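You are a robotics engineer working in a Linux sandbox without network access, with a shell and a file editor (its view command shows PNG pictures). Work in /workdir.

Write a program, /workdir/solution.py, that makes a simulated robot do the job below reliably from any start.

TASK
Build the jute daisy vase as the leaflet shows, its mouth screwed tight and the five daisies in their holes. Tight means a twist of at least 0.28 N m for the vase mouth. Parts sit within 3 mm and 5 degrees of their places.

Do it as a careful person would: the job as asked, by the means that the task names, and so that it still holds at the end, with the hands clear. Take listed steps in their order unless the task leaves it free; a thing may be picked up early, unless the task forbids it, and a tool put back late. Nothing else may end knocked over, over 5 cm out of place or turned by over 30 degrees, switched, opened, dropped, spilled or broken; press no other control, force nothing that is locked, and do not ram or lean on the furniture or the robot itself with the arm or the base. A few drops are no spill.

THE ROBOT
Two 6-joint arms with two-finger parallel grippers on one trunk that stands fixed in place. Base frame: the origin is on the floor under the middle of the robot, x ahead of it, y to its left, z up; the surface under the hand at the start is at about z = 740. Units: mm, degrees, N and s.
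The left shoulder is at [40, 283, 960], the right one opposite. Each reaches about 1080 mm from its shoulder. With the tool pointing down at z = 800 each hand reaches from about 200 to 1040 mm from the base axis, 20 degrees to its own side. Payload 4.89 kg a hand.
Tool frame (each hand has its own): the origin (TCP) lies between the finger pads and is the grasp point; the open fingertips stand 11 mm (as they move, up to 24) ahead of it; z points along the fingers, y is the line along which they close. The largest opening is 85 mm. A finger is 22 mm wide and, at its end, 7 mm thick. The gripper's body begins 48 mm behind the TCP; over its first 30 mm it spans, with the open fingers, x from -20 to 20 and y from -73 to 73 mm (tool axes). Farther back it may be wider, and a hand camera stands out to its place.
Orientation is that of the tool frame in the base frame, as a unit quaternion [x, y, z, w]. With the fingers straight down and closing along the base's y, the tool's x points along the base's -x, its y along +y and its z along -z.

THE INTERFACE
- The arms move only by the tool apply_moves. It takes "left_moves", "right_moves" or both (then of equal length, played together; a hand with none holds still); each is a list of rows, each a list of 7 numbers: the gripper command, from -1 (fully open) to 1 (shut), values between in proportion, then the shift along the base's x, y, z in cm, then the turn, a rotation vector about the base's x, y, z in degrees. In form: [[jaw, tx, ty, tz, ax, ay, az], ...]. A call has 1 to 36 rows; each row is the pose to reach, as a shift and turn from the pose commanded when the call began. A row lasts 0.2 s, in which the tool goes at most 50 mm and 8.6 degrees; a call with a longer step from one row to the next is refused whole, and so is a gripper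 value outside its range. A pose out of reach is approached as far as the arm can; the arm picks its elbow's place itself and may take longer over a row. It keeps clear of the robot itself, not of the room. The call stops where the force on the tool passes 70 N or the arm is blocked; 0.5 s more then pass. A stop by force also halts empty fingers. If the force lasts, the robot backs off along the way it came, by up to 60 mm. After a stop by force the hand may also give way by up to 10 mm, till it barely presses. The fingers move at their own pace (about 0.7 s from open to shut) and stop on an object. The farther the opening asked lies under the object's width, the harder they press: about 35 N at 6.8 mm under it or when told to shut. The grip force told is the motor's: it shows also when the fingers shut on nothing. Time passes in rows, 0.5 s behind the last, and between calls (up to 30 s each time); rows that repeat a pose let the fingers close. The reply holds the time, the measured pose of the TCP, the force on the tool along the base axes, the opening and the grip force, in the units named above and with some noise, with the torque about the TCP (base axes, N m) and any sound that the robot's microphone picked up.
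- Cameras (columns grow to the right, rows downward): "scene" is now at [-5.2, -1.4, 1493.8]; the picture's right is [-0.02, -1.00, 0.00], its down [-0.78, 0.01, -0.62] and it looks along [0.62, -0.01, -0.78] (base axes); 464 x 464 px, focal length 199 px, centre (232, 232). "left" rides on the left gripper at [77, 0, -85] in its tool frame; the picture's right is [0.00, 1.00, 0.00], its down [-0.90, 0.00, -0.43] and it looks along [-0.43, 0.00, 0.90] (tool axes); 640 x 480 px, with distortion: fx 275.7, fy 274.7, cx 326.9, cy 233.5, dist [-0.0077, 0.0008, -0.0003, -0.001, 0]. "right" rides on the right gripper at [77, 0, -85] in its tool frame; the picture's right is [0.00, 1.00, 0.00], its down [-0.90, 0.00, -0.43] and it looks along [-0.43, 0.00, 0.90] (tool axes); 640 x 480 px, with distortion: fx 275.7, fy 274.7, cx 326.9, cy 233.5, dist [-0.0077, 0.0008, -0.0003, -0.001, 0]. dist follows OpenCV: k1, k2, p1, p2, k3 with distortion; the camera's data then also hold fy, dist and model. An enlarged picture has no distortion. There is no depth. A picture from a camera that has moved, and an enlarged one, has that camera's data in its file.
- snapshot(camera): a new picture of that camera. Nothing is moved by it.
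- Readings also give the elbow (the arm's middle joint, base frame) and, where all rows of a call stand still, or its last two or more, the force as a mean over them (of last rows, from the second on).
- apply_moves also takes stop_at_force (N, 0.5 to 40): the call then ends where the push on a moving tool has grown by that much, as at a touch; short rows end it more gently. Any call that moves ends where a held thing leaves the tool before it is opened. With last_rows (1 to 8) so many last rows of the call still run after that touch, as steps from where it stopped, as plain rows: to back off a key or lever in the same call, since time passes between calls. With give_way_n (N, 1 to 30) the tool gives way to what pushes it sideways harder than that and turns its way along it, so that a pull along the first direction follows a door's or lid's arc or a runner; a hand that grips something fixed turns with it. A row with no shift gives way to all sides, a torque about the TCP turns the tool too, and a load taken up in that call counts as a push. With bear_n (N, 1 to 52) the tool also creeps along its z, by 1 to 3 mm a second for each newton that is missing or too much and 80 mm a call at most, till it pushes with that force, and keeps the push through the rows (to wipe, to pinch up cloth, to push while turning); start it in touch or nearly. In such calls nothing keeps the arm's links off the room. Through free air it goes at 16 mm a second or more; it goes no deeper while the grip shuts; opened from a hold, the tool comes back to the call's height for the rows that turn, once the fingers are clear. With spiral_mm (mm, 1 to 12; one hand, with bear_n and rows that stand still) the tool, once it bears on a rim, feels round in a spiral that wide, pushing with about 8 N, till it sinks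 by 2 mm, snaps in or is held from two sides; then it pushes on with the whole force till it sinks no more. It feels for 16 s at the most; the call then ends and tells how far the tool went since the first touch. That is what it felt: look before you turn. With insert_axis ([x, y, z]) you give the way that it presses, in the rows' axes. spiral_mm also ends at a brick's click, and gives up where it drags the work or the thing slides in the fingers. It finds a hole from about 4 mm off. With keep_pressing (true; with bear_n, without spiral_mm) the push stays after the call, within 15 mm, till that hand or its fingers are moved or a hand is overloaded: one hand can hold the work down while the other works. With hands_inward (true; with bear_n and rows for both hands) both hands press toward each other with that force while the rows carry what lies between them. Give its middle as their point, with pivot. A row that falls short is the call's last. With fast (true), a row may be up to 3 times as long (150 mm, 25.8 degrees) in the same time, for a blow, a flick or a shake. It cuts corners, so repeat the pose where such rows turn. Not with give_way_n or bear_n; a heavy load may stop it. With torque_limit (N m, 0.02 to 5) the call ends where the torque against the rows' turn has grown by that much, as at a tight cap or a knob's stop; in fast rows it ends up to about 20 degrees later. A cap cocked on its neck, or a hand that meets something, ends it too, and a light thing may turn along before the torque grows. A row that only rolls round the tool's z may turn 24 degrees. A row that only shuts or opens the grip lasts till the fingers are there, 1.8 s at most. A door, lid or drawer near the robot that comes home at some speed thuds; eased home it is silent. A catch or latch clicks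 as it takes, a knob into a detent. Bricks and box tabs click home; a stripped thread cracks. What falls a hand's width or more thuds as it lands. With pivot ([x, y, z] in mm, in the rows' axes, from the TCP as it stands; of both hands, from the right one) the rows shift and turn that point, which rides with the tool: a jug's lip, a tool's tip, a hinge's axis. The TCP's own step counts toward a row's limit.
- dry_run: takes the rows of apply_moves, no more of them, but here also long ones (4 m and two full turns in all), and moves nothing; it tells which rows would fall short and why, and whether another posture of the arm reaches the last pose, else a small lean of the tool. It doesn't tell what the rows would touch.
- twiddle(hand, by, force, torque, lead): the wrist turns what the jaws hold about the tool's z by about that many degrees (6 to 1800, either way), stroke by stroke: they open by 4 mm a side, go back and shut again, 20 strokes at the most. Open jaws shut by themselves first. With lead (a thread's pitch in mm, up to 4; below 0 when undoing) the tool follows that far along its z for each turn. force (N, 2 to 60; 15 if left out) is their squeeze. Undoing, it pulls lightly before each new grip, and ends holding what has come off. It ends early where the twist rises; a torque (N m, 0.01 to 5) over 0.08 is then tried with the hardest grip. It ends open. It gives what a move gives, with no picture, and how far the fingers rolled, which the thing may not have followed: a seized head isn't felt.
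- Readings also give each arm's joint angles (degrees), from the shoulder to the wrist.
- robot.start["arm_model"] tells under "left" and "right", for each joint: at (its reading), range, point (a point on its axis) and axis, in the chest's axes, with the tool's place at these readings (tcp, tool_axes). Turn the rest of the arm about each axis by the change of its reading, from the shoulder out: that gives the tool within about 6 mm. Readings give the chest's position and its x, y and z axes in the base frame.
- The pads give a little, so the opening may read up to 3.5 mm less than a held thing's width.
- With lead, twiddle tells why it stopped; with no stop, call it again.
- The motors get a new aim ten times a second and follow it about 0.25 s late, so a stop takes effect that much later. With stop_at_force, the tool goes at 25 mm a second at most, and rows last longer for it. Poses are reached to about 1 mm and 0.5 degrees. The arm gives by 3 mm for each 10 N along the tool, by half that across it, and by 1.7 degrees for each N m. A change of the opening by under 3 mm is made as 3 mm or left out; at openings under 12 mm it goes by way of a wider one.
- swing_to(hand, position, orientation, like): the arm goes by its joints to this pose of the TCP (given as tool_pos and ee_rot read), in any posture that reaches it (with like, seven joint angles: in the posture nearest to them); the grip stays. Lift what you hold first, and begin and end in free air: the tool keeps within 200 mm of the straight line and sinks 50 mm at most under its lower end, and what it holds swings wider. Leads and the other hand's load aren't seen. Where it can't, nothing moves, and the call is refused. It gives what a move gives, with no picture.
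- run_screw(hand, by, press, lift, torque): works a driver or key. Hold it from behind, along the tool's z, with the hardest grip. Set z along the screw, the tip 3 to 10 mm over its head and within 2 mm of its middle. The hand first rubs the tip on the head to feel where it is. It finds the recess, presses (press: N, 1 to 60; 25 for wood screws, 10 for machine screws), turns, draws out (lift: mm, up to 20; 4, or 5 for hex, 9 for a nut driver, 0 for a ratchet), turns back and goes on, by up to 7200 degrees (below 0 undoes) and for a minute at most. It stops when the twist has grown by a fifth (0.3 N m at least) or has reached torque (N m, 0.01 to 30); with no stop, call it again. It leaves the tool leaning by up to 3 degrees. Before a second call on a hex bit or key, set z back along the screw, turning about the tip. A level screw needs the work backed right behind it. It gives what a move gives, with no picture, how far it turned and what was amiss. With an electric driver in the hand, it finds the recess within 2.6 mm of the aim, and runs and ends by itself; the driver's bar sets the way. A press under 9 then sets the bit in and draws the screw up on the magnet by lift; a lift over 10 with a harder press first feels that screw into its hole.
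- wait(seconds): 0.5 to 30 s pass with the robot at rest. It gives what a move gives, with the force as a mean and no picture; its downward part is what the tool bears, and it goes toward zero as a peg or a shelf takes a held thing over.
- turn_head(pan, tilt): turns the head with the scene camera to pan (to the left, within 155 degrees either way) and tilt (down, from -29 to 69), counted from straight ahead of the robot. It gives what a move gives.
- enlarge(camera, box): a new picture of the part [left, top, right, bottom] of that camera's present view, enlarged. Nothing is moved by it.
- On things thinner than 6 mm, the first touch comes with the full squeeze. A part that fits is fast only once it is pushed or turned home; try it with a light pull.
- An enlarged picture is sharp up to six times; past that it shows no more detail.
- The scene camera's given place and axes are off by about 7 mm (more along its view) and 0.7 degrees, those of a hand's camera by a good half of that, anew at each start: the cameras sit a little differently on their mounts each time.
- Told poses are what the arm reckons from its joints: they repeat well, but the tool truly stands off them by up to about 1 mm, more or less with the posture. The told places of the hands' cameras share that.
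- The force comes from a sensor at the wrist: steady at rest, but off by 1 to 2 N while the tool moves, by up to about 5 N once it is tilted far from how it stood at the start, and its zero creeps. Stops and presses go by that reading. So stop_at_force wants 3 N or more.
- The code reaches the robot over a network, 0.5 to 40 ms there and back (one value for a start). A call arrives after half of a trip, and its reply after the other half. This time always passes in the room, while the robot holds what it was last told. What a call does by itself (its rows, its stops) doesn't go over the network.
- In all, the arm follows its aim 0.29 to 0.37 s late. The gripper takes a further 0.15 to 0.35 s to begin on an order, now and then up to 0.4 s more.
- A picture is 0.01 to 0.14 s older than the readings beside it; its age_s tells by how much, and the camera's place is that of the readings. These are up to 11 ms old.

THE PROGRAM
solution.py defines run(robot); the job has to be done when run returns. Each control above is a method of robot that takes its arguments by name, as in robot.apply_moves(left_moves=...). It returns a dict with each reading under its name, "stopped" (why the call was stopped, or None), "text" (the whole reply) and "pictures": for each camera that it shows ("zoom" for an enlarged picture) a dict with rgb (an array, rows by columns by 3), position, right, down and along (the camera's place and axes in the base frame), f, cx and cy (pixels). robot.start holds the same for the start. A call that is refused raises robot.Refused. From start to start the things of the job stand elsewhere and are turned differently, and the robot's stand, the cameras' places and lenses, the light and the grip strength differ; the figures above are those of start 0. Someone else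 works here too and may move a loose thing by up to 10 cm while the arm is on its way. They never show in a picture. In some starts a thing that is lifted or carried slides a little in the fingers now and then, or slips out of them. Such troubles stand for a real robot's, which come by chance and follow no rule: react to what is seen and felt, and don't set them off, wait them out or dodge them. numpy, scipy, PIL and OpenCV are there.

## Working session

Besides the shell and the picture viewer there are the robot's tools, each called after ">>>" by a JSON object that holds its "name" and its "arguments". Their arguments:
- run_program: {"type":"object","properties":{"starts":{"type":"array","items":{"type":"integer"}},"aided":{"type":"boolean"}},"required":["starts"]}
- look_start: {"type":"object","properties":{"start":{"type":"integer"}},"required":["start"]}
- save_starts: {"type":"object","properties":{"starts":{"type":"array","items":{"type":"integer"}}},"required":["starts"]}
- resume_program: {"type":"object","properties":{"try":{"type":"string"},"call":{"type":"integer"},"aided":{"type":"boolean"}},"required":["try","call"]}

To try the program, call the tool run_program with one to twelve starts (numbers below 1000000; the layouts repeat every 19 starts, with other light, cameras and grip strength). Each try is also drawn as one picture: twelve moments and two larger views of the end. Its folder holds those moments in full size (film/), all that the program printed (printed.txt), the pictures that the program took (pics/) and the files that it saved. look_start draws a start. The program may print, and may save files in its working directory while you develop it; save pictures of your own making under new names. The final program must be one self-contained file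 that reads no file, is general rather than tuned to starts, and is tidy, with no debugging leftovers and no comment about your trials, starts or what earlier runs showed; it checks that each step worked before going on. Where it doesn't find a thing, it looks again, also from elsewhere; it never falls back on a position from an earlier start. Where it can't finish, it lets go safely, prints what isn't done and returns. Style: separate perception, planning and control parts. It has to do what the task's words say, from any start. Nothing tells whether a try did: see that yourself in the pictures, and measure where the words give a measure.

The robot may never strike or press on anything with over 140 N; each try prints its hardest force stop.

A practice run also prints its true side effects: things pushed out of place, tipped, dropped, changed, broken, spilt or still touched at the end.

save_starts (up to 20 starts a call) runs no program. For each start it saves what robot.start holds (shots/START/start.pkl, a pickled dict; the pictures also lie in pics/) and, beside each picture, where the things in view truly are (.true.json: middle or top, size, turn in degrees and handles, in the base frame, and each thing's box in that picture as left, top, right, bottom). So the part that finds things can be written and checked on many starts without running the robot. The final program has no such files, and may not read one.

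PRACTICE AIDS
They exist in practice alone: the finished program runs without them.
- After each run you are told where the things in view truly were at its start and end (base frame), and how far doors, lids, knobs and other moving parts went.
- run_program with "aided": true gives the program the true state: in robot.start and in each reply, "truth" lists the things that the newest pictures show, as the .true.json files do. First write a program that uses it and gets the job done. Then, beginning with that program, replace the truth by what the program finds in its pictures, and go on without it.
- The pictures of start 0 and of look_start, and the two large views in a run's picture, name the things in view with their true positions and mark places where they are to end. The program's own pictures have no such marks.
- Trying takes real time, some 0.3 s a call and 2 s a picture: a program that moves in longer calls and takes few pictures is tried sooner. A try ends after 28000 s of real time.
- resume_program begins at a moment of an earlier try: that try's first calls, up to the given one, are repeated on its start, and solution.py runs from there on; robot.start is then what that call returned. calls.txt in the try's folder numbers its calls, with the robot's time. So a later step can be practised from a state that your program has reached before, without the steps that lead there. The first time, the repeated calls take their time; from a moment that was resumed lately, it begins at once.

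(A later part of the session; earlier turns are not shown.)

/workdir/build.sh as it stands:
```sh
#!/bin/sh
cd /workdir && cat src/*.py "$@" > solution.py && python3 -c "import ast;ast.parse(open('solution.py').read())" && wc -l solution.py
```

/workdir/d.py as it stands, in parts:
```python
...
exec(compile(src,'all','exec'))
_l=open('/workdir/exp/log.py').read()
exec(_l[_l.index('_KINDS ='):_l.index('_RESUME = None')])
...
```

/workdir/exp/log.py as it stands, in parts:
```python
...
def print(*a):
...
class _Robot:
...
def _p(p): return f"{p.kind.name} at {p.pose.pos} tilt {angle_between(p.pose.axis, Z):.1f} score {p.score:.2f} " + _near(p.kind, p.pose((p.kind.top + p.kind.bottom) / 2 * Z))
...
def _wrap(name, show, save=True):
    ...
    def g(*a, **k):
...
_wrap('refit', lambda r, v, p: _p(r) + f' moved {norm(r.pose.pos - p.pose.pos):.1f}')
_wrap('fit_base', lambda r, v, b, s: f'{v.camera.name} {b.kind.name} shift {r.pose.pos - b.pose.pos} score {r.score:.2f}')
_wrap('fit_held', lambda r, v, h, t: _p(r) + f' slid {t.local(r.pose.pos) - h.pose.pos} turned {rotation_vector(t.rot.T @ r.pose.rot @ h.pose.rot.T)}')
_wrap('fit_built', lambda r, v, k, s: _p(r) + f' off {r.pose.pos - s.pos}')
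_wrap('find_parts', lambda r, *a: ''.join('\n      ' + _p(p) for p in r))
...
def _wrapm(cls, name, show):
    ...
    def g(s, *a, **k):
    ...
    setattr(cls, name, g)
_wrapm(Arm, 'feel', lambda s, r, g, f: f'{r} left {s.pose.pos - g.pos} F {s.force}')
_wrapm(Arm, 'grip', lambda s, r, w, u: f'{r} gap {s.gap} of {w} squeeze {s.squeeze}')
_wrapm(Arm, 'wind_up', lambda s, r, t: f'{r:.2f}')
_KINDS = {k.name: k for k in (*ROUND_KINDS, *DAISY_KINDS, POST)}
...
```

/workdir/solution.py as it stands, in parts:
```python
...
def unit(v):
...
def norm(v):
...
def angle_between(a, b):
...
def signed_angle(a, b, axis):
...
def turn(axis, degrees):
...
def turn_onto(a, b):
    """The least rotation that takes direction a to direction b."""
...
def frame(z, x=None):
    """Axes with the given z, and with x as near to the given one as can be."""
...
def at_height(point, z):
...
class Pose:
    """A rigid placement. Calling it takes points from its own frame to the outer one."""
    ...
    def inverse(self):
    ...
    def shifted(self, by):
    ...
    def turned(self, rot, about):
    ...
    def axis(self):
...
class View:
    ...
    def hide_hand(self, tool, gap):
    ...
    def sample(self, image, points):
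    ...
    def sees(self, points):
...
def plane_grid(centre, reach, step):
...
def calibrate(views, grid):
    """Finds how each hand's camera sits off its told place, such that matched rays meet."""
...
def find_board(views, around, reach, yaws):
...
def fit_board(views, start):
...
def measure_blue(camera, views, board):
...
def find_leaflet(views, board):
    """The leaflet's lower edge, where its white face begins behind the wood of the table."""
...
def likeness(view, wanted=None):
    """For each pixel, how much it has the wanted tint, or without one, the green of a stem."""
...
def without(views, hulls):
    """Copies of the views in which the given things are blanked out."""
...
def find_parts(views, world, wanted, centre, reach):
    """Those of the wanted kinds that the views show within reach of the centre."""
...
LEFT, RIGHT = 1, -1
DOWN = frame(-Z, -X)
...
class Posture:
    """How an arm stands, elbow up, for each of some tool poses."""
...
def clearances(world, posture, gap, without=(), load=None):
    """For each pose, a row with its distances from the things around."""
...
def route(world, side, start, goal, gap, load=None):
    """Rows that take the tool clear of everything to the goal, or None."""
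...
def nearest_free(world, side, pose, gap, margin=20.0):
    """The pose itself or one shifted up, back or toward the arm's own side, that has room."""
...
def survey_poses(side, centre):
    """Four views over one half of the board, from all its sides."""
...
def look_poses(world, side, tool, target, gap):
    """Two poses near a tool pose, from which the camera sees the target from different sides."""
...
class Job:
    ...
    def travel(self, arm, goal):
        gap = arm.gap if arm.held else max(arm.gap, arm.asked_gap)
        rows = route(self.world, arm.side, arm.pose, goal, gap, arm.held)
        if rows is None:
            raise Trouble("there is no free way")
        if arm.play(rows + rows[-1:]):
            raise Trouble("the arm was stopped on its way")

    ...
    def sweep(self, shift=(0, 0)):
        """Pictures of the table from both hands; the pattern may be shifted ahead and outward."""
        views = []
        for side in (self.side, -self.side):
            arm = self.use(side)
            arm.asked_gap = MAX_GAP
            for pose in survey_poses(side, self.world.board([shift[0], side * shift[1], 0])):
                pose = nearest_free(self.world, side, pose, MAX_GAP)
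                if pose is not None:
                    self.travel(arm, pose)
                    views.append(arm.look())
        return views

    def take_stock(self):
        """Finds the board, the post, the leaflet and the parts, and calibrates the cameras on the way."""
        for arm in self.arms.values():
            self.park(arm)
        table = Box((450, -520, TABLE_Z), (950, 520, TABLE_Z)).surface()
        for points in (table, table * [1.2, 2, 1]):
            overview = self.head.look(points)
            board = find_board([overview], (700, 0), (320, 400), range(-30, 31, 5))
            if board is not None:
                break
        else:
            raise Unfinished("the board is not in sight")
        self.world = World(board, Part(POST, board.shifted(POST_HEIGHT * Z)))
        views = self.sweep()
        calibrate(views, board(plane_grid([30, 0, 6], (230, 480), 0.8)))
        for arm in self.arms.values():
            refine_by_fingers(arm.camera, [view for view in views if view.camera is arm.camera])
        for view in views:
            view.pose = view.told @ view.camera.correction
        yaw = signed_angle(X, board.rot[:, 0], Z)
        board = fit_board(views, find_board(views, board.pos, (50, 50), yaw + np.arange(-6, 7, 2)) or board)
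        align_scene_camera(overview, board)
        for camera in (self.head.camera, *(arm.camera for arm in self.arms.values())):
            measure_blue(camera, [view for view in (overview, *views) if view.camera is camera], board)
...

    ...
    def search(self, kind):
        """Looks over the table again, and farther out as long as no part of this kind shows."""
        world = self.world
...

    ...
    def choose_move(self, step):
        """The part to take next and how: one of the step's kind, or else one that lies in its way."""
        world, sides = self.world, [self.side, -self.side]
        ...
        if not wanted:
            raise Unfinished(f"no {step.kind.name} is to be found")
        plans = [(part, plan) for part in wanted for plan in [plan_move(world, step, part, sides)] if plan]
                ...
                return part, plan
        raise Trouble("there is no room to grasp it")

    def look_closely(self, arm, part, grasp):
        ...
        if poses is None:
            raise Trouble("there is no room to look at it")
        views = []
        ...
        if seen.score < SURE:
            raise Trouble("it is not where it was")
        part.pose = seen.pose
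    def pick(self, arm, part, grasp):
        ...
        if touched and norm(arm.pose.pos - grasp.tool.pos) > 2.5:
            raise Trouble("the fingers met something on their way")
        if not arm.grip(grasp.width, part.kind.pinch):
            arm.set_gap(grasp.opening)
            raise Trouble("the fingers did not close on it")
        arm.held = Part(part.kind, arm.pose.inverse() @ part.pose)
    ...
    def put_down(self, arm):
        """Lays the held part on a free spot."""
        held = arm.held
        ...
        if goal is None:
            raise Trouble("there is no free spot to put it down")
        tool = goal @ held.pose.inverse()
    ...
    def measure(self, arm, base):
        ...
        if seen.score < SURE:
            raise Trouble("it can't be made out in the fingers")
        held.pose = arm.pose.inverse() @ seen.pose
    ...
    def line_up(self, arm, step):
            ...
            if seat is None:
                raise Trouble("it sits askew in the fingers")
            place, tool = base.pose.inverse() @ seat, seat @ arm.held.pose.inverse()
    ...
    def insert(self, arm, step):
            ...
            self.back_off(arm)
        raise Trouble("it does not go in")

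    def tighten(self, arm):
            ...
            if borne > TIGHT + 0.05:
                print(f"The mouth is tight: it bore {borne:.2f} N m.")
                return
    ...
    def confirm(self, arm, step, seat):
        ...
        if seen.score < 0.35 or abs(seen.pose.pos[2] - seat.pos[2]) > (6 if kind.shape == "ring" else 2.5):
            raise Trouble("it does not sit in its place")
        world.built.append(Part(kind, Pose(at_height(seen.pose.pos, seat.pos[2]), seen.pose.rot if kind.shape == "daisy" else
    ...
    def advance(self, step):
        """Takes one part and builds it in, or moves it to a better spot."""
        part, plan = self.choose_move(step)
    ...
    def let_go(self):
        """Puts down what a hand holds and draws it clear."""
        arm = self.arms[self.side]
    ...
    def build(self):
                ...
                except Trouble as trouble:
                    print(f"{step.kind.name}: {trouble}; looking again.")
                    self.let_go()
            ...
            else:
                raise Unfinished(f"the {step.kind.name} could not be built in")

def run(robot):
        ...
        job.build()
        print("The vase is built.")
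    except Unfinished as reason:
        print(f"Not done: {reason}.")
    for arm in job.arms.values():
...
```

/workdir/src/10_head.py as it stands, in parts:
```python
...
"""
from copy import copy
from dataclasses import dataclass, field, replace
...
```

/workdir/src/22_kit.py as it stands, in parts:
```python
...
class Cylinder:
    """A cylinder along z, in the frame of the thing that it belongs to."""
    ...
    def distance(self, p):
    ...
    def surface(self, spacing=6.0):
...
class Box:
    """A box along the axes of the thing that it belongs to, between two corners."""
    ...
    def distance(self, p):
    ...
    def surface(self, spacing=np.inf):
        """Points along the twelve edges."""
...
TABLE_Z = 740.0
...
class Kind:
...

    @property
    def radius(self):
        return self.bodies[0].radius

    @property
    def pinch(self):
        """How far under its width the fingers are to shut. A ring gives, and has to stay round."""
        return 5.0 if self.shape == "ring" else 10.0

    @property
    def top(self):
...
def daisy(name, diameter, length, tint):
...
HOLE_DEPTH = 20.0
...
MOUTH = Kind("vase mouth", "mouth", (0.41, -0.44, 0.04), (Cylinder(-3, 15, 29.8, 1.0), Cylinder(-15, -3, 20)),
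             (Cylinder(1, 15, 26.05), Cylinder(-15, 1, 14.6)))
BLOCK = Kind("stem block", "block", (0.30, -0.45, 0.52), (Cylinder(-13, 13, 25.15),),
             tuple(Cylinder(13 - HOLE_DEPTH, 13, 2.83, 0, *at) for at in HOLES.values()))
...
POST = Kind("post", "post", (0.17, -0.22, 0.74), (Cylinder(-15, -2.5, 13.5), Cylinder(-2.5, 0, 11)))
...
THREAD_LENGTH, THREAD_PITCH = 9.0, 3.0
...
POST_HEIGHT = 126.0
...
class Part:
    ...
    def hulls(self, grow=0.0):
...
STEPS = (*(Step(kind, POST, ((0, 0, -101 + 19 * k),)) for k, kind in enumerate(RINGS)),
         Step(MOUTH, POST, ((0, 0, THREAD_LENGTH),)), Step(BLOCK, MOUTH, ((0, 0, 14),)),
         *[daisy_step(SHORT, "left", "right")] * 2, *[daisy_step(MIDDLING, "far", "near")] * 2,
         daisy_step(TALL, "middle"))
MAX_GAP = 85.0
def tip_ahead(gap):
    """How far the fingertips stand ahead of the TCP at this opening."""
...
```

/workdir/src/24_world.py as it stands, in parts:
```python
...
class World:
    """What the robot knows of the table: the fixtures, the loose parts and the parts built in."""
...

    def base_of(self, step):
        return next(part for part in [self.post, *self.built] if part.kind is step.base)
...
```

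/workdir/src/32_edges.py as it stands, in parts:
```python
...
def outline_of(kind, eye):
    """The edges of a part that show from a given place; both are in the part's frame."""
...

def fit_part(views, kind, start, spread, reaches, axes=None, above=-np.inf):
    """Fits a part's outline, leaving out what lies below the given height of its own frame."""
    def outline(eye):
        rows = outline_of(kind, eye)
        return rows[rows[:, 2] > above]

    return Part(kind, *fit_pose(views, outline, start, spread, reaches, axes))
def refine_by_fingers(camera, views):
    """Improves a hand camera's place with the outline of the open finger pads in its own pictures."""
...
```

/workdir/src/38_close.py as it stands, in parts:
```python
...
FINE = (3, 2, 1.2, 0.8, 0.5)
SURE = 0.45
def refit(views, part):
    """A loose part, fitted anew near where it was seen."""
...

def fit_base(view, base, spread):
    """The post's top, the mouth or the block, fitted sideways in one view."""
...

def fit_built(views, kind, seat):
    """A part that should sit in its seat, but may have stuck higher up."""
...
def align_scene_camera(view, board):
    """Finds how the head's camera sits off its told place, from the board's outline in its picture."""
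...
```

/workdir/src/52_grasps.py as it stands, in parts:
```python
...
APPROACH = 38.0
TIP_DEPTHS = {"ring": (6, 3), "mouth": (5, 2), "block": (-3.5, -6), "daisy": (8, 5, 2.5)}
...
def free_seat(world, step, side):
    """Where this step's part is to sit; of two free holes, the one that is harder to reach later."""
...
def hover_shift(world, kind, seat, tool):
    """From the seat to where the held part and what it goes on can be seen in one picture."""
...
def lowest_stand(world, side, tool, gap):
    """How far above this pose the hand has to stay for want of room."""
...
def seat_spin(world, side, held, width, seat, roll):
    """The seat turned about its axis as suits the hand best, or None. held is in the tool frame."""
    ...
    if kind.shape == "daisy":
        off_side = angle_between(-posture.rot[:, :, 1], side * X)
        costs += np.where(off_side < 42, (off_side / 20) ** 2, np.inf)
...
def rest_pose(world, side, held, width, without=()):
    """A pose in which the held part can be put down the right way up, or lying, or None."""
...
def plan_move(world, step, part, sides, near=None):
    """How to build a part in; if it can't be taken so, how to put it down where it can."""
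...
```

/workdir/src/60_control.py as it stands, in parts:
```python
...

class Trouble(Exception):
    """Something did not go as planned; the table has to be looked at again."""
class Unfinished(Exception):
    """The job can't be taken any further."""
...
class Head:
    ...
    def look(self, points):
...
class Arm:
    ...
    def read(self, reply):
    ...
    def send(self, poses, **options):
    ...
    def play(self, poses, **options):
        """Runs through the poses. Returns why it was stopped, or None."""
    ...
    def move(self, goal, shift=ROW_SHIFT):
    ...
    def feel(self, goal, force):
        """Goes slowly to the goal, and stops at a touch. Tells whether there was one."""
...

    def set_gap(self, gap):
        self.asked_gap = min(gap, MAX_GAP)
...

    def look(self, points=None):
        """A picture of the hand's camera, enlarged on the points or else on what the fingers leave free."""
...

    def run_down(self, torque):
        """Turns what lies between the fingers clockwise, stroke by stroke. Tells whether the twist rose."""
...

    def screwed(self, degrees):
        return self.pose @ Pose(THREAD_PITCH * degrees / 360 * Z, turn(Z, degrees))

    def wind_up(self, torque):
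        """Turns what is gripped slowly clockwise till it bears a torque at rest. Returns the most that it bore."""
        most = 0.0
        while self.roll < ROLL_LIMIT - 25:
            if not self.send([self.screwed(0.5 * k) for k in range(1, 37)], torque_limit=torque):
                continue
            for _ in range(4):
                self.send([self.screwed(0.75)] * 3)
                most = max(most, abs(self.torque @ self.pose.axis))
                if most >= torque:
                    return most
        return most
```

```bash
cd /workdir && python3 - <<'EOF'
import re
def sub(f, a, b, n=1):
    s = open(f).read(); assert s.count(a) >= 1, (f, a); open(f, 'w').write(s.replace(a, b) if n == 0 else s.replace(a, b, n))

sub('src/22_kit.py', '''    @property
    def pinch(self):
        """How far under its width the fingers are to shut. A ring gives, and has to stay round."""
        return 5.0 if self.shape == "ring" else 10.0
''', '''    @property
    def soft(self):
        """Whether it gives between the fingers."""
        return self.shape in ("ring", "daisy")

    @property
    def pinch(self):
        """How far under its width the fingers are to shut."""
        return {"ring": 0.44 * self.radius, "daisy": 8.5}.get(self.shape, 10.0)
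''')
sub('src/24_world.py', '''    def base_of(self, step):''', '''    def steps_left(self):
        steps = list(STEPS)
        for part in self.built:
            steps.remove(next(step for step in steps if step.kind is part.kind))
        return steps

    def base_of(self, step):''')
sub('src/52_grasps.py', 'angle_between(-posture.rot[:, :, 1], side * X)', 'angle_between(posture.rot[:, :, 1], side * X)')
sub('src/32_edges.py', '''def fit_part(views, kind, start, spread, reaches, axes=None, above=-np.inf):
    """Fits a part's outline, leaving out what lies below the given height of its own frame."""
    def outline(eye):
        rows = outline_of(kind, eye)
        return rows[rows[:, 2] > above]
''', '''def fit_part(views, kind, start, spread, reaches, axes=None, above=-np.inf, squash=np.eye(3)):
    """Fits a part's outline above the given height of its own frame; a matrix may squash it."""
    def outline(eye):
        rows = outline_of(kind, np.linalg.solve(squash, eye))
        return np.hstack([rows[:, :3] @ squash, rows[:, 3:6] @ squash, rows[:, 6:]])[rows[:, 2] > above]
''')

s = open('src/38_close.py').read()
a, b = s.index('def fit_base'), s.index('def fit_built')
s = s[:a] + '''def is_there(view, part):
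    """Whether a view shows a part where it was measured."""
    return fit_part([view], part.kind, part.pose, [0.7, 0.7, 0.7, 1, 1, 1], FINE[1:]).score > 0.2


def fit_base(view, base):
    """The post's top or the mouth, fitted sideways in one view."""
    above = {"post": -8, "mouth": 0}[base.kind.shape]
    return fit_part([view], base.kind, base.pose, [1.5, 1.5, 0, 0, 0, 0], (3, *FINE), above=above)


def block_offset(view, block):
    """How far, across its line of sight, a view shows the block from where it is thought to be."""
    axes = frame(block.pose.pos - view.pose.pos, Z)
    seen = fit_part([view], BLOCK, block.pose, [3, 3, 0, 0, 0, 0], (6, 4, *FINE), axes, above=2)
    return (seen.pose.pos - block.pose.pos) * (seen.score > 0.3)


def squash_matrix(kind, pose, tool, gap):
    """How the fingers flatten a part, in its own frame."""
    across = tool.rot[:, 1] @ pose.rot
    return np.eye(3) - kind.soft * max(1 - (gap + 0.3) / (2 * kind.radius), 0) * np.outer(across, across)


def fit_held(views, held, tool, gap):
    """A round part in the fingers, which may have slid or swung between the pads."""
    kind, start = held.kind, tool @ held.pose
    axes, squash = frame(start.axis, np.cross(tool.rot[:, 1], start.axis)), squash_matrix(kind, start, tool, gap)
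    best = Part(kind, start)
    for swing, (x, z) in product((0, 12, -12, 28, -28), ((0, 0), (0, 7), (6, 0), (-6, 0))):
        pose = start.turned(turn(axes[:, 1], swing), start.pos).shifted(tool.rot @ [x, 0, z])
        seen = fit_part(views, kind, pose, [3, 1, 3, 1.5, 5, 4 * (kind is BLOCK)], (4, *FINE), axes, squash=squash)
        best = seen if seen.score > best.score else best
        if best.score > 0.68:
            break
    return best


def stem_match(view, kind, heads, ups):
    """How green a view is along each of some stems, and not green beside them and past their tips."""
    stems = heads[:, None] + np.linspace(kind.bottom + 2, -10, 14)[:, None] * ups[:, None]
    aside = 4.2 * unit(np.cross(ups, heads - view.pose.pos))[:, None]
    past = heads[:, None] + (kind.bottom - np.array([1.5, 3.5]))[:, None] * ups[:, None]

    def green(points, unseen):
        shown = view.sees(points)
        return ((shown * view.sample(likeness(view), points)).sum(1) + unseen) / (shown.sum(1) + 1)

    return (0.8 * green(stems, 0.5) + 0.2 * green(stems[:, :2], 0.5) - 0.2 * green(past, 0)
            - 0.25 * (green(stems + aside, 0) + green(stems - aside, 0)))


def fit_held_daisy(views, held, tool, gap, sunk=0.0):
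    """A daisy that is held by its head, found by its stem; so much of that may be sunk in a hole."""
    start, (head, stem) = tool @ held.pose, held.kind.bodies
    shown = replace(held.kind, bodies=(head, replace(stem, low=stem.low + sunk)))
    swings = np.arange(-30, 30.1, 1.0)
    slides = plane_grid(np.zeros(3), (10.5, 10.5), 1.5).reshape(-1, 3)[:, [0, 2, 1]]
    heads = np.tile(start.pos + slides @ tool.rot.T, (len(swings), 1))
    ups = np.repeat([turn(tool.rot[:, 1], swing) @ start.axis for swing in swings], len(slides), 0)
    matches = np.array([stem_match(view, shown, heads, ups) for view in views])
    best = np.argmax(matches.mean(0) - 0.005 * norm(heads - start.pos) - 0.002 * angle_between(ups, start.axis))
    rough = Pose(heads[best], turn_onto(start.axis, ups[best]) @ start.rot)
    seen = fit_part(views, shown, rough, [1.5, 1.5, 1.5, 2, 2, 0], FINE[1:],
                    squash=squash_matrix(held.kind, rough, tool, gap))
    return Part(held.kind, seen.pose, min(stem_match(view, shown, seen.pose.pos[None], seen.pose.axis[None])[0]
                                          for view in views))


''' + s[b:]
open('src/38_close.py', 'w').write(s)

s = open('src/60_control.py').read()
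a, b = s.index('    def set_gap'), s.index('    def look(self, points=None)')
s = s[:a] + '''    def creep(self, goal, force, steps):
        """Like feel, but in steps that each make up for how far the last one ended off its aim."""
        rise = (self.pose.pos[2] - goal.pos[2]) * Z
        return any(self.feel(goal.shifted(share * rise), force) for share in np.linspace(1, 0, steps + 1)[1:])

    def set_gap(self, gap):
        self.asked_gap = min(gap, MAX_GAP)
        for _ in range(5):
            before = self.gap
            stopped = self.send([self.pose] * 2)
            if not stopped and (abs(self.gap - self.asked_gap) < 1 or abs(self.gap - before) < 0.5):
                return

    def grips(self):
        return self.squeeze > 0.7 and self.gap > 0.8

    def grip(self, width, under):
        """Shuts the fingers to so much under a width. Tells whether a thing of about that width is between them."""
        self.set_gap(max(width - under, 0))
        return self.grips() and width - under < self.gap < width + 4

    def release(self, spare):
        """Opens the fingers to so much more than the held part's width."""
        width = 2 * self.held.kind.radius if self.held is not None and self.gap > 13 else self.gap
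        self.held = None
        self.set_gap(max(width + spare, 13))

''' + s[b:]
a = s.index('    def run_down')
s = s[:a] + '''    def screwed(self, degrees):
        return self.pose @ Pose(THREAD_PITCH * degrees / 360 * Z, turn(Z, degrees))

    def screw(self, degrees, pace, torque):
        """Turns clockwise along the thread, by pace a row. Tells whether the torque ended it."""
        angles = np.linspace(0, degrees, int(degrees / pace) + 2)[1:]
        return self.send([self.screwed(angle) for angle in (*angles, degrees)], torque_limit=torque) is not None

    def wind_up(self, torque):
        """Screws on slowly till the wrist bears a torque at rest, or can't roll on. Returns the most that it bore."""
        most = 0.0
        for _ in range(25):
            if most >= torque or self.roll > STROKE_END - 35:
                break
            if self.screw(34, 1.0, torque):
                for _ in range(4):
                    self.send([self.screwed(0.75)] * 3)
                    most = max(most, abs(self.torque @ self.pose.axis))
                    if most >= torque:
                        break
        return most


'''
s = s.replace('''class Trouble(Exception):''', '''STROKE_END = 162.0      # the wrist's roll, either way, while it screws


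class Trouble(Exception):''')
open('src/60_control.py', 'w').write(s)
EOF
cat > src/70_job.py <<'EOF'
# ======================================================================================
# The job
# ======================================================================================

TIGHT = 0.28            # N m, as the task asks
TIGHTEN_TO = 0.7        # the mouth rubs on the rings before it is home, so the twist is taken well past that
ATTEMPTS = 8            # for each part


class Job:
    def __init__(self, robot):
        self.troubles = (Trouble, robot.Refused)
        self.arms = {side: Arm(robot, side) for side in (LEFT, RIGHT)}
        self.head = Head(robot)
        self.world = None
        self.side = LEFT    # of the arm that was last at work
        self.stale = False  # whether the loose parts may have moved since they were listed

    # ---- getting about ----

    def travel(self, arm, goal):
        gap = arm.gap if arm.held else max(arm.gap, arm.asked_gap)
        rows = route(self.world, arm.side, arm.pose, goal, gap, arm.held)
        if rows is None:
            raise Trouble("there is no free way")
        if arm.play(rows + rows[-1:]):
            raise Trouble("the arm was stopped on its way")

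    def park(self, arm):
        place = Pose([440, 530 * arm.side, 1050], DOWN)
        if norm(arm.pose.pos - place.pos) < 20:
            return
        if self.world is None:
            arm.move(place)
        else:
            self.travel(arm, place)

    def use(self, side):
        self.park(self.arms[-side])
        self.side = side
        return self.arms[side]

    def back_off(self, arm):
        """Draws an empty hand back along its fingers, then any hand up till it and its load are clear."""
        if arm.held is None:
            arm.move(arm.pose @ Pose(-APPROACH * Z), 20.0)
        options = [arm.pose.shifted(lift * Z) for lift in range(0, 181, 10)]
        free = clearances(self.world, Posture(arm.side, options), arm.gap, load=arm.held).min(1) > 12
        if not free[0]:
            arm.move(options[np.argmax(free) if free.any() else 5], 20.0)

    # ---- looking round ----

    def sweep(self, shift=(0, 0)):
        """Pictures of the table from both hands; the pattern may be shifted ahead and outward."""
        views = []
        for side in (self.side, -self.side):
            arm = self.use(side)
            arm.asked_gap = MAX_GAP
            for pose in survey_poses(side, self.world.board([shift[0], side * shift[1], 0])):
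                pose = nearest_free(self.world, side, pose, MAX_GAP)
                if pose is not None:
                    self.travel(arm, pose)
                    views.append(arm.look())
        return views

    def take_stock(self):
        """Finds the board, the post, the leaflet and the parts, and calibrates the cameras on the way."""
        for arm in self.arms.values():
            self.park(arm)
        table = Box((450, -520, TABLE_Z), (950, 520, TABLE_Z)).surface()
        for points in (table, table * [1.2, 2, 1]):
            overview = self.head.look(points)
            board = find_board([overview], (700, 0), (320, 400), range(-30, 31, 5))
            if board is not None:
                break
        else:
            raise Unfinished("the board is not in sight")
        self.world = World(board, Part(POST, board.shifted(POST_HEIGHT * Z)))
        views = self.sweep()
        calibrate(views, board(plane_grid([30, 0, 6], (230, 480), 0.8)))
        for arm in self.arms.values():
            refine_by_fingers(arm.camera, [view for view in views if view.camera is arm.camera])
        for view in views:
            view.pose = view.told @ view.camera.correction
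        yaw = signed_angle(X, board.rot[:, 0], Z)
        board = fit_board(views, find_board(views, board.pos, (50, 50), yaw + np.arange(-6, 7, 2)) or board)
        align_scene_camera(overview, board)
        for camera in (self.head.camera, *(arm.camera for arm in self.arms.values())):
            measure_blue(camera, [view for view in (overview, *views) if view.camera is camera], board)
        post = fit_part(views, POST, board.shifted(POST_HEIGHT * Z), [2, 2, 0, 0, 0, 0], (4, 3, 2, 1))
        self.world = World(board, post)
        self.list_parts(views)

    def list_parts(self, views):
        world = self.world
        world.leaflet = find_leaflet(views, world.board) or world.leaflet
        wanted = [step.kind for step in world.steps_left()]
        world.loose = find_parts(views, world, wanted, world.board([10, 0, 0]), (210, 500))
        self.stale = False

    def search(self, kind):
        """Looks over the table again, and farther out as long as no part of this kind shows."""
        world = self.world
        self.list_parts(self.sweep())
        for shift in ((-200, 0), (60, 40), (-30, 260), (-220, 260)):
            if any(part.kind is kind for part in world.loose):
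                return
            centre, reach = world.board([shift[0], 0, 0]), (220, 500 + shift[1])
            world.loose += find_parts(self.sweep(shift), world, [kind], centre, reach)

    def look_from_two_sides(self, arm, part, tool):
        """Two pictures of a part, from near a tool pose."""
        kind = part.kind
        arm.asked_gap = MAX_GAP
        poses = look_poses(self.world, arm.side, tool, part.pose((kind.top + kind.bottom) / 2 * Z), MAX_GAP)
        if poses is None:
            raise Trouble("there is no room to look at it")
        views = []
        for pose in sorted(poses, key=lambda p: norm(p.pos - arm.pose.pos)):
            self.travel(arm, pose)
            views.append(arm.look(np.vstack(part.hulls(30))))
        return views

    def look_at_daisy(self, arm, daisy):
        """Pictures of a daisy over the block from the hand and from the head, both set right by the block."""
        world = self.world
        block = next(part for part in world.built if part.kind is BLOCK)
        points = np.vstack([*daisy.hulls(10), *block.hulls(10)])
        views = [arm.look(points), self.head.look(points)]
        views[1].hide_hand(arm.pose, arm.gap)
        others = [part for part in world.built if part.kind.shape == "daisy" and part is not daisy]
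        views = without(views, [hull for part in others for hull in part.hulls(1)])
        for view, bare in zip(views, without(views, daisy.hulls(1.5))):
            view.pose = view.pose.shifted(-block_offset(bare, block))
        return views

    # ---- picking up and putting down ----

    def choose_move(self, step):
        """The part to take next and how: one of the step's kind, or else one that lies in its way."""
        world, sides = self.world, [self.side, -self.side]
        if self.stale or not any(part.kind is step.kind for part in world.loose):
            self.search(step.kind)
        wanted = [part for part in world.loose if part.kind is step.kind]
        if not wanted:
            raise Unfinished(f"no {step.kind.name} is to be found")
        plans = [(part, plan) for part in wanted for plan in [plan_move(world, step, part, sides)] if plan]
        if plans:
            return min(plans, key=lambda pair: pair[1].grasp.cost + 10 * (not pair[1].builds))
        points = np.vstack(wanted[0].hulls())
        for part in sorted(world.loose, key=lambda other: other.distance(points).min())[1:3]:
            plan = plan_move(world, None, part, sides)
            if plan:
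                return part, plan
        raise Trouble("there is no room to grasp it")

    def pick(self, arm, part, grasp):
        arm.asked_gap = grasp.opening
        self.travel(arm, grasp.tool @ Pose(-APPROACH * Z))
        arm.set_gap(grasp.opening)
        if not is_there(arm.look(np.vstack(part.hulls(20))), part):
            raise Trouble("it has been moved")
        touched = arm.feel(grasp.tool, 7.0)
        if touched and norm(arm.pose.pos - grasp.tool.pos) > 2.5:
            raise Trouble("the fingers met something on their way")
        if not arm.grip(grasp.width, part.kind.pinch):
            arm.set_gap(grasp.opening)
            raise Trouble("the fingers did not close on it")
        arm.held = Part(part.kind, arm.pose.inverse() @ part.pose)
        self.world.loose.remove(part)
        arm.move(arm.pose.shifted(30 * Z), 10.0)
        self.back_off(arm)

    def put_down(self, arm):
        """Lays the held part on a free spot."""
        held = arm.held
        goal = rest_pose(self.world, arm.side, held, arm.gap)
        if goal is None:
            raise Trouble("there is no free spot to put it down")
        tool = goal @ held.pose.inverse()
        self.travel(arm, tool.shifted(25 * Z))
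        arm.feel(tool, 4.0)
        arm.release(10)
        self.world.loose.append(Part(held.kind, goal))
        self.back_off(arm)

    # ---- building in ----

    def measure(self, arm, base):
        """Sees how the held part sits in the fingers, against the thing that it goes on.

        Returns how far the part's lower end was from where it was thought to be.
        """
        held = arm.held
        expected = Part(held.kind, arm.pose @ held.pose)
        if held.kind.shape == "daisy":
            sunk = max(base.pose(BLOCK.top * Z)[2] - expected.pose(held.kind.bottom * Z)[2], 0)
            seen = fit_held_daisy(self.look_at_daisy(arm, expected), held, arm.pose, arm.gap, sunk)
        else:
            view = arm.look(np.vstack([*expected.hulls(8), base.hulls(6)[0]]))
            found = fit_base(without([view], expected.hulls(1.5))[0], base)
            base.pose = found.pose if found.score > 0.3 else base.pose
            seen = fit_held([view], held, arm.pose, arm.gap)
        if seen.score < SURE:
            raise Trouble("it can't be made out in the fingers")
        held.pose = arm.pose.inverse() @ seen.pose
        return norm(seen.pose(held.kind.bottom * Z) - expected.pose(held.kind.bottom * Z))

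    def line_up(self, arm, step):
        """Brings the held part just over its way in. Returns its seat."""
        world, kind, base = self.world, step.kind, self.world.base_of(step)
        for _ in range(3):
            seat = seat_spin(world, arm.side, arm.held, arm.gap, free_seat(world, step, arm.side), arm.roll)
            if seat is None:
                raise Trouble("it sits askew in the fingers")
            place, tool = base.pose.inverse() @ seat, seat @ arm.held.pose.inverse()
            self.travel(arm, tool.shifted(hover_shift(world, kind, seat, tool)))
            if self.measure(arm, base) < 5:
                break
        entry = base.pose @ place.shifted((base.kind.top + 5 - place.pos[2] - kind.bottom) * Z)
        tool = entry @ arm.held.pose.inverse()
        arm.move(Pose(at_height(tool.pos, arm.pose.pos[2]), tool.rot), 15.0)
        arm.feel(tool, 5.0)
        if kind.shape == "daisy":
            self.measure(arm, base)
            arm.move(entry @ arm.held.pose.inverse())
        return base.pose @ place

    def slide_down(self, arm, seat):
        """Eases the grip on a ring till it is round again, and takes it down the post as far as the hand can follow."""
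        ring, tool = arm.held.kind, seat @ arm.held.pose.inverse()
        arm.creep(tool.shifted((self.world.post.pose.pos[2] - 1 - seat.pos[2] - ring.bottom) * Z), 6.0, 2)
        arm.held = None
        arm.set_gap(0.953 * 2 * ring.radius - 1.8)
        low = tool.shifted(lowest_stand(self.world, arm.side, tool, 2 * ring.radius + 8) * Z)
        for _ in range(3):
            arm.feel(low, 6.0)
            if arm.pose.pos[2] < low.pos[2] + 1.5 or not arm.grips():
                break
            arm.play([arm.pose] * 4, bear_n=6, spiral_mm=2, insert_axis=[0, 0, -1])
        arm.set_gap(2 * ring.radius + 8)
        return True

    def set_on(self, arm, seat):
        """Sets the mouth or the block into its seat. Tells whether it got there."""
        tool = seat @ arm.held.pose.inverse()
        arm.creep(arm.pose.shifted(-4 * Z), 6.0, 1)
        for _ in range(2):
            arm.feel(tool.shifted(-2.5 * Z), 6.0)
            if arm.pose.pos[2] < tool.pos[2] + 1.5:
                arm.release(10)
                return True
            arm.play([arm.pose] * 4, bear_n=8, spiral_mm=3, insert_axis=[0, 0, -1])
            tool = Pose(at_height(arm.pose.pos, tool.pos[2]), tool.rot)
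        return False

    def plant(self, arm, seat):
        """Lowers a daisy's stem into its hole. Tells whether it got there."""
        tool = seat @ arm.held.pose.inverse()
        if not arm.creep(tool.shifted((HOLE_DEPTH - 4) * Z), 4.0, 4):
            arm.feel(tool.shifted(-2 * Z), 4.0)
        if arm.pose.pos[2] > tool.pos[2] + 3:
            return False
        if self.measure(arm, next(part for part in self.world.built if part.kind is BLOCK)) > 6:
            return False
        arm.release(7)
        return True

    def insert(self, arm, step):
        seat_it = {"ring": self.slide_down, "daisy": self.plant}.get(step.kind.shape, self.set_on)
        for _ in range(4):
            if seat_it(arm, self.line_up(arm, step)):
                return
            arm.move(arm.pose.shifted(8 * Z), 4.0)
            self.back_off(arm)
        raise Trouble("it does not go in")

    def tighten(self, arm, height):
        """Screws the mouth down stroke by stroke from a height on its thread, till it bears the twist."""
        cup, post = MOUTH.bodies[0], self.world.post.pose
        width = 2 * cup.radius
        grip = post(((cup.low + cup.high) / 2 - TIP_DEPTHS["mouth"][0] + tip_ahead(width)) * Z)
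        left, borne = (height - post.pos[2]) / THREAD_PITCH * 360, 0.0
        arm.asked_gap = width + 10
        while borne < TIGHTEN_TO and left > -500:
            level = Pose(grip + max(left, 0) / 360 * THREAD_PITCH * Z, turn_onto(arm.pose.axis, -Z) @ arm.pose.rot)
            arm.move(level @ Pose(rot=turn(Z, -arm.roll - STROKE_END)), 20.0)
            if not arm.grip(width, MOUTH.pinch):
                arm.release(20)
                raise Trouble("the fingers did not close on it")
            stroke = min(left - 50, 2 * STROKE_END)
            if stroke < 5 or arm.screw(stroke, 20.0, TIGHT) or stroke < 2 * STROKE_END:
                borne = max(borne, arm.wind_up(TIGHTEN_TO))
            left -= max(arm.roll + STROKE_END, 60)
            arm.release(10)
        if borne < TIGHT + 0.05:
            raise Trouble("it does not get tight")
        print(f"The mouth is tight: it bore {borne:.2f} N m.")

    def confirm(self, arm, step, views=None):
        """Looks whether the step's part sits in its seat, and if so counts it as built in."""
        world, kind = self.world, step.kind
        seat = free_seat(world, step, arm.side).shifted(-THREAD_LENGTH * (kind is MOUTH) * Z)
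        if kind.shape == "daisy":
            views = self.look_at_daisy(arm, Part(kind, seat))
        else:
            views = [arm.look(np.vstack(Part(kind, seat).hulls(20)))]
        if kind.shape == "ring":
            views = without(views, [seat(Cylinder(kind.top + 9, world.post.pose.pos[2] - seat.pos[2], 14.5).surface())])
        seen = fit_built(views, kind, seat)
        if seen.score < 0.35 or abs(seen.pose.pos[2] - seat.pos[2]) > (6 if kind.shape == "ring" else 2.5):
            raise Trouble("it does not sit in its place")
        rot = seen.pose.rot if kind.shape == "daisy" else frame(Z, seen.pose.rot[:, 0])
        world.built.append(Part(kind, Pose(at_height(seen.pose.pos, seat.pos[2]), rot)))

    def advance(self, step):
        """Takes one part and builds it in, or moves it to a better spot."""
        part, plan = self.choose_move(step)
        arm = self.use(plan.grasp.side)
        seen = refit(self.look_from_two_sides(arm, part, plan.grasp.tool), part)
        if seen.score < SURE:
            raise Trouble("it is not where it was")
        part.pose = seen.pose
        plan = plan_move(self.world, step if part.kind is step.kind else None, part, [arm.side], plan.grasp.tool)
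        if plan is None:
            return
        self.pick(arm, part, plan.grasp)
        if not plan.builds:
            self.put_down(arm)
            return
        self.insert(arm, step)
        if step.kind is MOUTH:
            self.tighten(arm, self.world.post.pose.pos[2] + THREAD_LENGTH)
        self.back_off(arm)
        self.confirm(arm, step)

    def let_go(self):
        """Puts down what a hand holds and draws it clear."""
        arm = self.arms[self.side]
        self.back_off(arm)
        if arm.held is not None:
            self.put_down(arm)

    def build(self):
        self.take_stock()
        tries = Counter()
        while self.world.steps_left():
            step = self.world.steps_left()[0]
            tries[step.kind] += 1
            if tries[step.kind] > ATTEMPTS * STEPS.count(step):
                raise Unfinished(f"the {step.kind.name} could not be built in")
            try:
                if self.stale:
                    self.let_go()
                self.advance(step)
            except self.troubles as trouble:
                print(f"{step.kind.name}: {trouble}; looking again.")
                self.stale = True


def run(robot):
    job = Job(robot)
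    try:
        job.build()
        print("The vase is built.")
    except Unfinished as reason:
        print(f"Not done: {reason}.")
        job.let_go()
    for arm in job.arms.values():
        job.park(arm)
EOF
sed -i 's/^from copy import copy/from collections import Counter\nfrom copy import copy/' src/10_head.py
python3 - <<'EOF'
s=open('/workdir/exp/log.py').read()
s=s.replace("_wrap('fit_base', lambda r, v, b, s:", "_wrap('fit_base', lambda r, v, b:")
s=s.replace("_wrap('fit_held', lambda r, v, h, t: _p(r)", "for _n in ('fit_held', 'fit_held_daisy'): _wrap(_n, lambda r, v, h, t, *a: _p(r)")
s=s.replace("_wrap('fit_built'", "_wrap('block_offset', lambda r, v, b: f'{v.camera.name} {r}')\n_wrap('is_there', lambda r, v, p: f'{r} {fit_part([v], p.kind, p.pose, [0.7, 0.7, 0.7, 1, 1, 1], FINE[1:]).score:.2f}')\n_wrap('fit_built'")
s=s.replace("_wrapm(Arm, 'wind_up'", "_wrapm(Arm, 'screw', lambda s, r, d, *a: f'{d:.0f} {r} roll {s.roll:.0f} F {s.force}')\n_wrapm(Arm, 'wind_up'")
s=s.replace("f'{r} left {s.pose.pos - g.pos} F {s.force}'", "f'{r} left {s.pose.pos - g.pos} F {s.force} gap {s.gap} sq {s.squeeze}'")
open('/workdir/exp/log.py','w').write(s)
EOF
sed -i 's/^ATTEMPTS = 8 /ATTEMPTS = 3 /' src/70_job.py; ./build.sh exp/log.py && python3 -m pyflakes solution.py 2>&1 | head
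```

```text
1969 solution.py
python3.13: No module named pyflakes
```

>>> {"name": "run_program", "arguments": {"starts": [0,14,2,7], "aided": true}}

```text
start 0: the program ran to its end; ended at 257 s after 132 calls; force stops 0; side effects: none; picture: runs/024_start0/film.png
truly, at the start (base frame, mm): green wound ring middle [570.0, 66.0, 758.0], turned -9.0 degrees; cream wound ring middle [702.0, 185.0, 758.0], turned 89.0 degrees; red wound ring middle [595.0, 287.0, 758.0], turned -134.0 degrees; beige wound ring middle [769.0, 263.0, 758.0], turned -133.0 degrees; purple wound ring middle [750.0, 343.0, 758.0], turned -89.0 degrees; five-hole stem block middle [570.0, -192.0, 762.0], turned -164.0 degrees; short twine daisy middle [743.0, -329.0, 749.0], turned 133.0 degrees; short twine daisy middle [771.0, 28.0, 764.0], turned -154.0 degrees; middling twine daisy middle [764.0, -63.0, 788.0], turned -104.0 degrees; middling twine daisy middle [697.0, -205.0, 758.0], turned 3.0 degrees; tall twine daisy middle [729.0, -146.0, 803.0], turned -90.0 degrees; vase mouth middle [579.0, -42.0, 764.0], turned 10.0 degrees; vase foot middle [675.0, 55.0, 812.0], turned -90.0 degrees; project board middle [675.0, 55.0, 756.0], turned -90.0 degrees; light switch rocker middle [1085.0, -470.0, 1193.0], turned to 7.0 degrees (shut -7.0, open 7.0)
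truly, at the end (base frame, mm): green wound ring middle [677.0, 52.0, 874.0], turned -10.0 degrees; cream wound ring middle [702.0, 185.0, 758.0], turned 89.0 degrees; red wound ring middle [595.0, 287.0, 758.0], turned -134.0 degrees; beige wound ring middle [769.0, 263.0, 758.0], turned -133.0 degrees; purple wound ring middle [750.0, 343.0, 758.0], turned -89.0 degrees; five-hole stem block middle [570.0, -192.0, 762.0], turned -164.0 degrees; short twine daisy middle [743.0, -329.0, 749.0], turned 133.0 degrees; short twine daisy middle [771.0, 28.0, 764.0], turned -154.0 degrees; middling twine daisy middle [764.0, -63.0, 788.0], turned -104.0 degrees; middling twine daisy middle [697.0, -205.0, 758.0], turned 3.0 degrees; tall twine daisy middle [729.0, -146.0, 803.0], turned -90.0 degrees; vase mouth middle [579.0, -42.0, 764.0], turned 10.0 degrees
truly, parts that move: light switch rocker turns from -7 (shut) to 7 (open) degrees: 7 at the start, 7 to 7 on the way, 7 at the end
[44] green ring: it does not sit in its place; looking again.
[130] Not done: no green ring is to be found.

start 14: the program ran to its end; ended at 650 s after 330 calls; force stops 0; side effects: none; picture: runs/024_start14/film.png
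truly, at the start (base frame, mm): green wound ring middle [681.0, 135.0, 758.0], turned -155.0 degrees; cream wound ring middle [819.0, 86.0, 758.0], turned -101.0 degrees; red wound ring middle [694.0, 255.0, 758.0], turned 145.0 degrees; beige wound ring middle [825.0, -16.0, 758.0], turned 8.0 degrees; purple wound ring middle [801.0, 258.0, 758.0], turned -23.0 degrees; five-hole stem block middle [629.0, -146.0, 762.0], turned -115.0 degrees; short twine daisy middle [725.0, -350.0, 763.0], turned -147.0 degrees; short twine daisy middle [779.0, -149.0, 780.0], turned -90.0 degrees; middling twine daisy middle [723.0, -140.0, 758.0], turned -39.0 degrees; middling twine daisy middle [830.0, -379.0, 753.0], turned -13.0 degrees; tall twine daisy middle [779.0, -245.0, 803.0], turned -90.0 degrees; vase mouth middle [635.0, -34.0, 764.0], turned -84.0 degrees; vase foot middle [725.0, -45.0, 812.0], turned -90.0 degrees
truly, at the end (base frame, mm): green wound ring middle [724.0, -45.0, 774.0], turned -178.0 degrees; cream wound ring middle [724.0, -45.0, 793.0], turned -111.0 degrees; red wound ring middle [724.0, -45.0, 831.0], turned 115.0 degrees; beige wound ring middle [724.0, -45.0, 812.0], turned 18.0 degrees; purple wound ring middle [801.0, 258.0, 758.0], turned -23.0 degrees; five-hole stem block middle [629.0, -146.0, 762.0], turned -115.0 degrees; short twine daisy middle [724.0, -350.0, 764.0], turned -147.0 degrees; short twine daisy middle [780.0, -150.0, 779.0], turned -90.0 degrees; middling twine daisy middle [721.0, -139.0, 758.0], turned -39.0 degrees; middling twine daisy middle [833.0, -379.0, 752.0], turned -13.0 degrees; tall twine daisy middle [779.0, -245.0, 803.0], turned -90.0 degrees; vase mouth middle [635.0, -34.0, 764.0], turned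 -84.0 degrees
[71] cream ring: it does not sit in its place; looking again.
[138] cream ring: it slipped out of the fingers; looking again.
[242] red ring: it does not sit in its place; looking again.
[328] Not done: no red ring is to be found.

start 2: the program ran to its end; ended at 1017 s after 592 calls; force stops 0; side effects: none; picture: runs/024_start2/film.png
truly, at the start (base frame, mm): green wound ring middle [674.0, 236.0, 758.0], turned -16.0 degrees; cream wound ring middle [875.0, 95.0, 758.0], turned 83.0 degrees; red wound ring middle [747.0, 358.0, 758.0], turned -23.0 degrees; beige wound ring middle [775.0, 245.0, 758.0], turned -170.0 degrees; purple wound ring middle [725.0, 165.0, 758.0], turned -90.0 degrees; five-hole stem block middle [675.0, 88.0, 762.0], turned 49.0 degrees; short twine daisy middle [732.0, -45.0, 764.0], turned 26.0 degrees; short twine daisy middle [860.0, 172.0, 764.0], turned 151.0 degrees; middling twine daisy middle [770.0, -122.0, 758.0], turned -169.0 degrees; middling twine daisy middle [863.0, -312.0, 753.0], turned 166.0 degrees; tall twine daisy middle [921.0, -127.0, 752.0], turned -36.0 degrees; vase mouth middle [794.0, -285.0, 761.0], turned -2.0 degrees; vase foot middle [775.0, 55.0, 812.0], turned -90.0 degrees; project board middle [775.0, 55.0, 756.0], turned -90.0 degrees
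truly, at the end (base frame, mm): green wound ring middle [775.0, 53.0, 779.0], turned -31.0 degrees; cream wound ring middle [774.0, 50.0, 798.0], turned 77.0 degrees; red wound ring middle [775.0, 48.0, 817.0], turned -44.0 degrees; beige wound ring middle [774.0, 46.0, 836.0], turned 168.0 degrees; purple wound ring middle [775.0, 44.0, 854.0], turned -105.0 degrees; five-hole stem block middle [773.0, 39.0, 893.0], turned 19.0 degrees; short twine daisy middle [766.0, 54.0, 914.0], turned 154.0 degrees; short twine daisy middle [607.0, 53.0, 749.0], turned 58.0 degrees; middling twine daisy middle [770.0, -122.0, 758.0], turned -169.0 degrees; middling twine daisy middle [882.0, -323.0, 749.0], turned -44.0 degrees; tall twine daisy middle [921.0, -127.0, 752.0], turned -36.0 degrees; vase mouth middle [774.0, 41.0, 879.0], turned -32.0 degrees
[195] The mouth is tight: it bore 0.84 N m.
[250] short red daisy: it does not sit in its place; looking again.
[282] short red daisy: it can't be made out in the fingers; looking again.
[363] short red daisy: it can't be made out in the fingers; looking again.
[461] short red daisy: it does not go in; looking again.
[529] short red daisy: it can't be made out in the fingers; looking again.
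[586] short red daisy: it can't be made out in the fingers; looking again.
[586] Not done: the short red daisy could not be built in.

start 7: the program ran to its end; ended at 594 s after 258 calls; force stops 0; side effects: vs daisy1 is still touched; picture: runs/024_start7/film.png
truly, at the start (base frame, mm): green wound ring middle [678.0, 147.0, 758.0], turned 21.0 degrees; cream wound ring middle [756.0, 94.0, 758.0], turned -4.0 degrees; red wound ring middle [734.0, 319.0, 758.0], turned -132.0 degrees; beige wound ring middle [789.0, 184.0, 758.0], turned -172.0 degrees; purple wound ring middle [632.0, 64.0, 758.0], turned 2.0 degrees; five-hole stem block middle [641.0, -215.0, 762.0], turned 116.0 degrees; short twine daisy middle [837.0, -407.0, 768.0], turned -25.0 degrees; short twine daisy middle [825.0, 35.0, 755.0], turned -121.0 degrees; middling twine daisy middle [811.0, -95.0, 758.0], turned 162.0 degrees; middling twine daisy middle [845.0, -275.0, 753.0], turned 37.0 degrees; tall twine daisy middle [755.0, -212.0, 774.0], turned -107.0 degrees; vase mouth middle [642.0, -113.0, 764.0], turned -113.0 degrees; vase foot middle [725.0, 5.0, 812.0], turned -90.0 degrees; project board middle [725.0, 5.0, 756.0], turned -90.0 degrees
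truly, at the end (base frame, mm): green wound ring middle [726.0, 6.0, 774.0], turned 2.0 degrees; cream wound ring middle [725.0, 5.0, 793.0], turned -16.0 degrees; red wound ring middle [726.0, 5.0, 812.0], turned -154.0 degrees; beige wound ring middle [725.0, 5.0, 831.0], turned 169.0 degrees; purple wound ring middle [725.0, 5.0, 850.0], turned -16.0 degrees; five-hole stem block middle [725.0, 4.0, 889.0], turned 90.0 degrees; short twine daisy middle [837.0, -407.0, 768.0], turned -25.0 degrees; short twine daisy middle [825.0, 34.0, 795.0], turned -120.0 degrees; middling twine daisy middle [811.0, -95.0, 758.0], turned 162.0 degrees; middling twine daisy middle [846.0, -274.0, 753.0], turned 37.0 degrees; tall twine daisy middle [754.0, -213.0, 774.0], turned -103.0 degrees; vase mouth middle [725.0, 5.0, 875.0], turned 65.0 degrees; vase foot middle [725.0, 5.0, 812.0], turned -91.0 degrees; project board middle [725.0, 5.0, 756.0], turned -90.0 degrees; vase leaflet middle [998.0, 10.0, 873.0], turned -84.0 degrees
[223] The mouth is tight: it bore 0.73 N m.
[258] short red daisy: there is no free way; looking again.
[258] short red daisy: there is no free way; looking again.
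[258] short red daisy: there is no free way; looking again.
[258] short red daisy: there is no free way; looking again.
[258] short red daisy: there is no free way; looking again.
[258] short red daisy: there is no free way; looking again.
[258] Not done: the short red daisy could not be built in.
[258] Traceback (most recent call last):
  File "solution.py", line 1863, in run
    job.build()
    ~~~~~~~~~^^
  File "solution.py", line 1850, in build
    raise Unfinished(f"the {step.kind.name} could not be built in")
<run_path>.Unfinished: the short red daisy could not be built in

During handling of the above exception, another exception occurred:

Traceback (most recent call last):
  File "solution.py", line 1968, in run
    try: _run(r)
         ~~~~^^^
  File "solution.py", line 1867, in run
    job.let_go()
    ~~~~~~~~~~^^
  File "solution.py", line 1841, in let_go
    self.put_down(arm)
    ~~~~~~~~~~~~~^^^^^
  File "solution.py", line 1680, in put_down
    self.travel(arm, tool.shifted(25 * Z))
    ~~~~~~~~~~~^^^^^^^^^^^^^^^^^^^^^^^^^^^
  File "solution.py", line 1523, in travel
    raise Trouble("there is no free way")
<run_path>.Trouble: there is no free way
```

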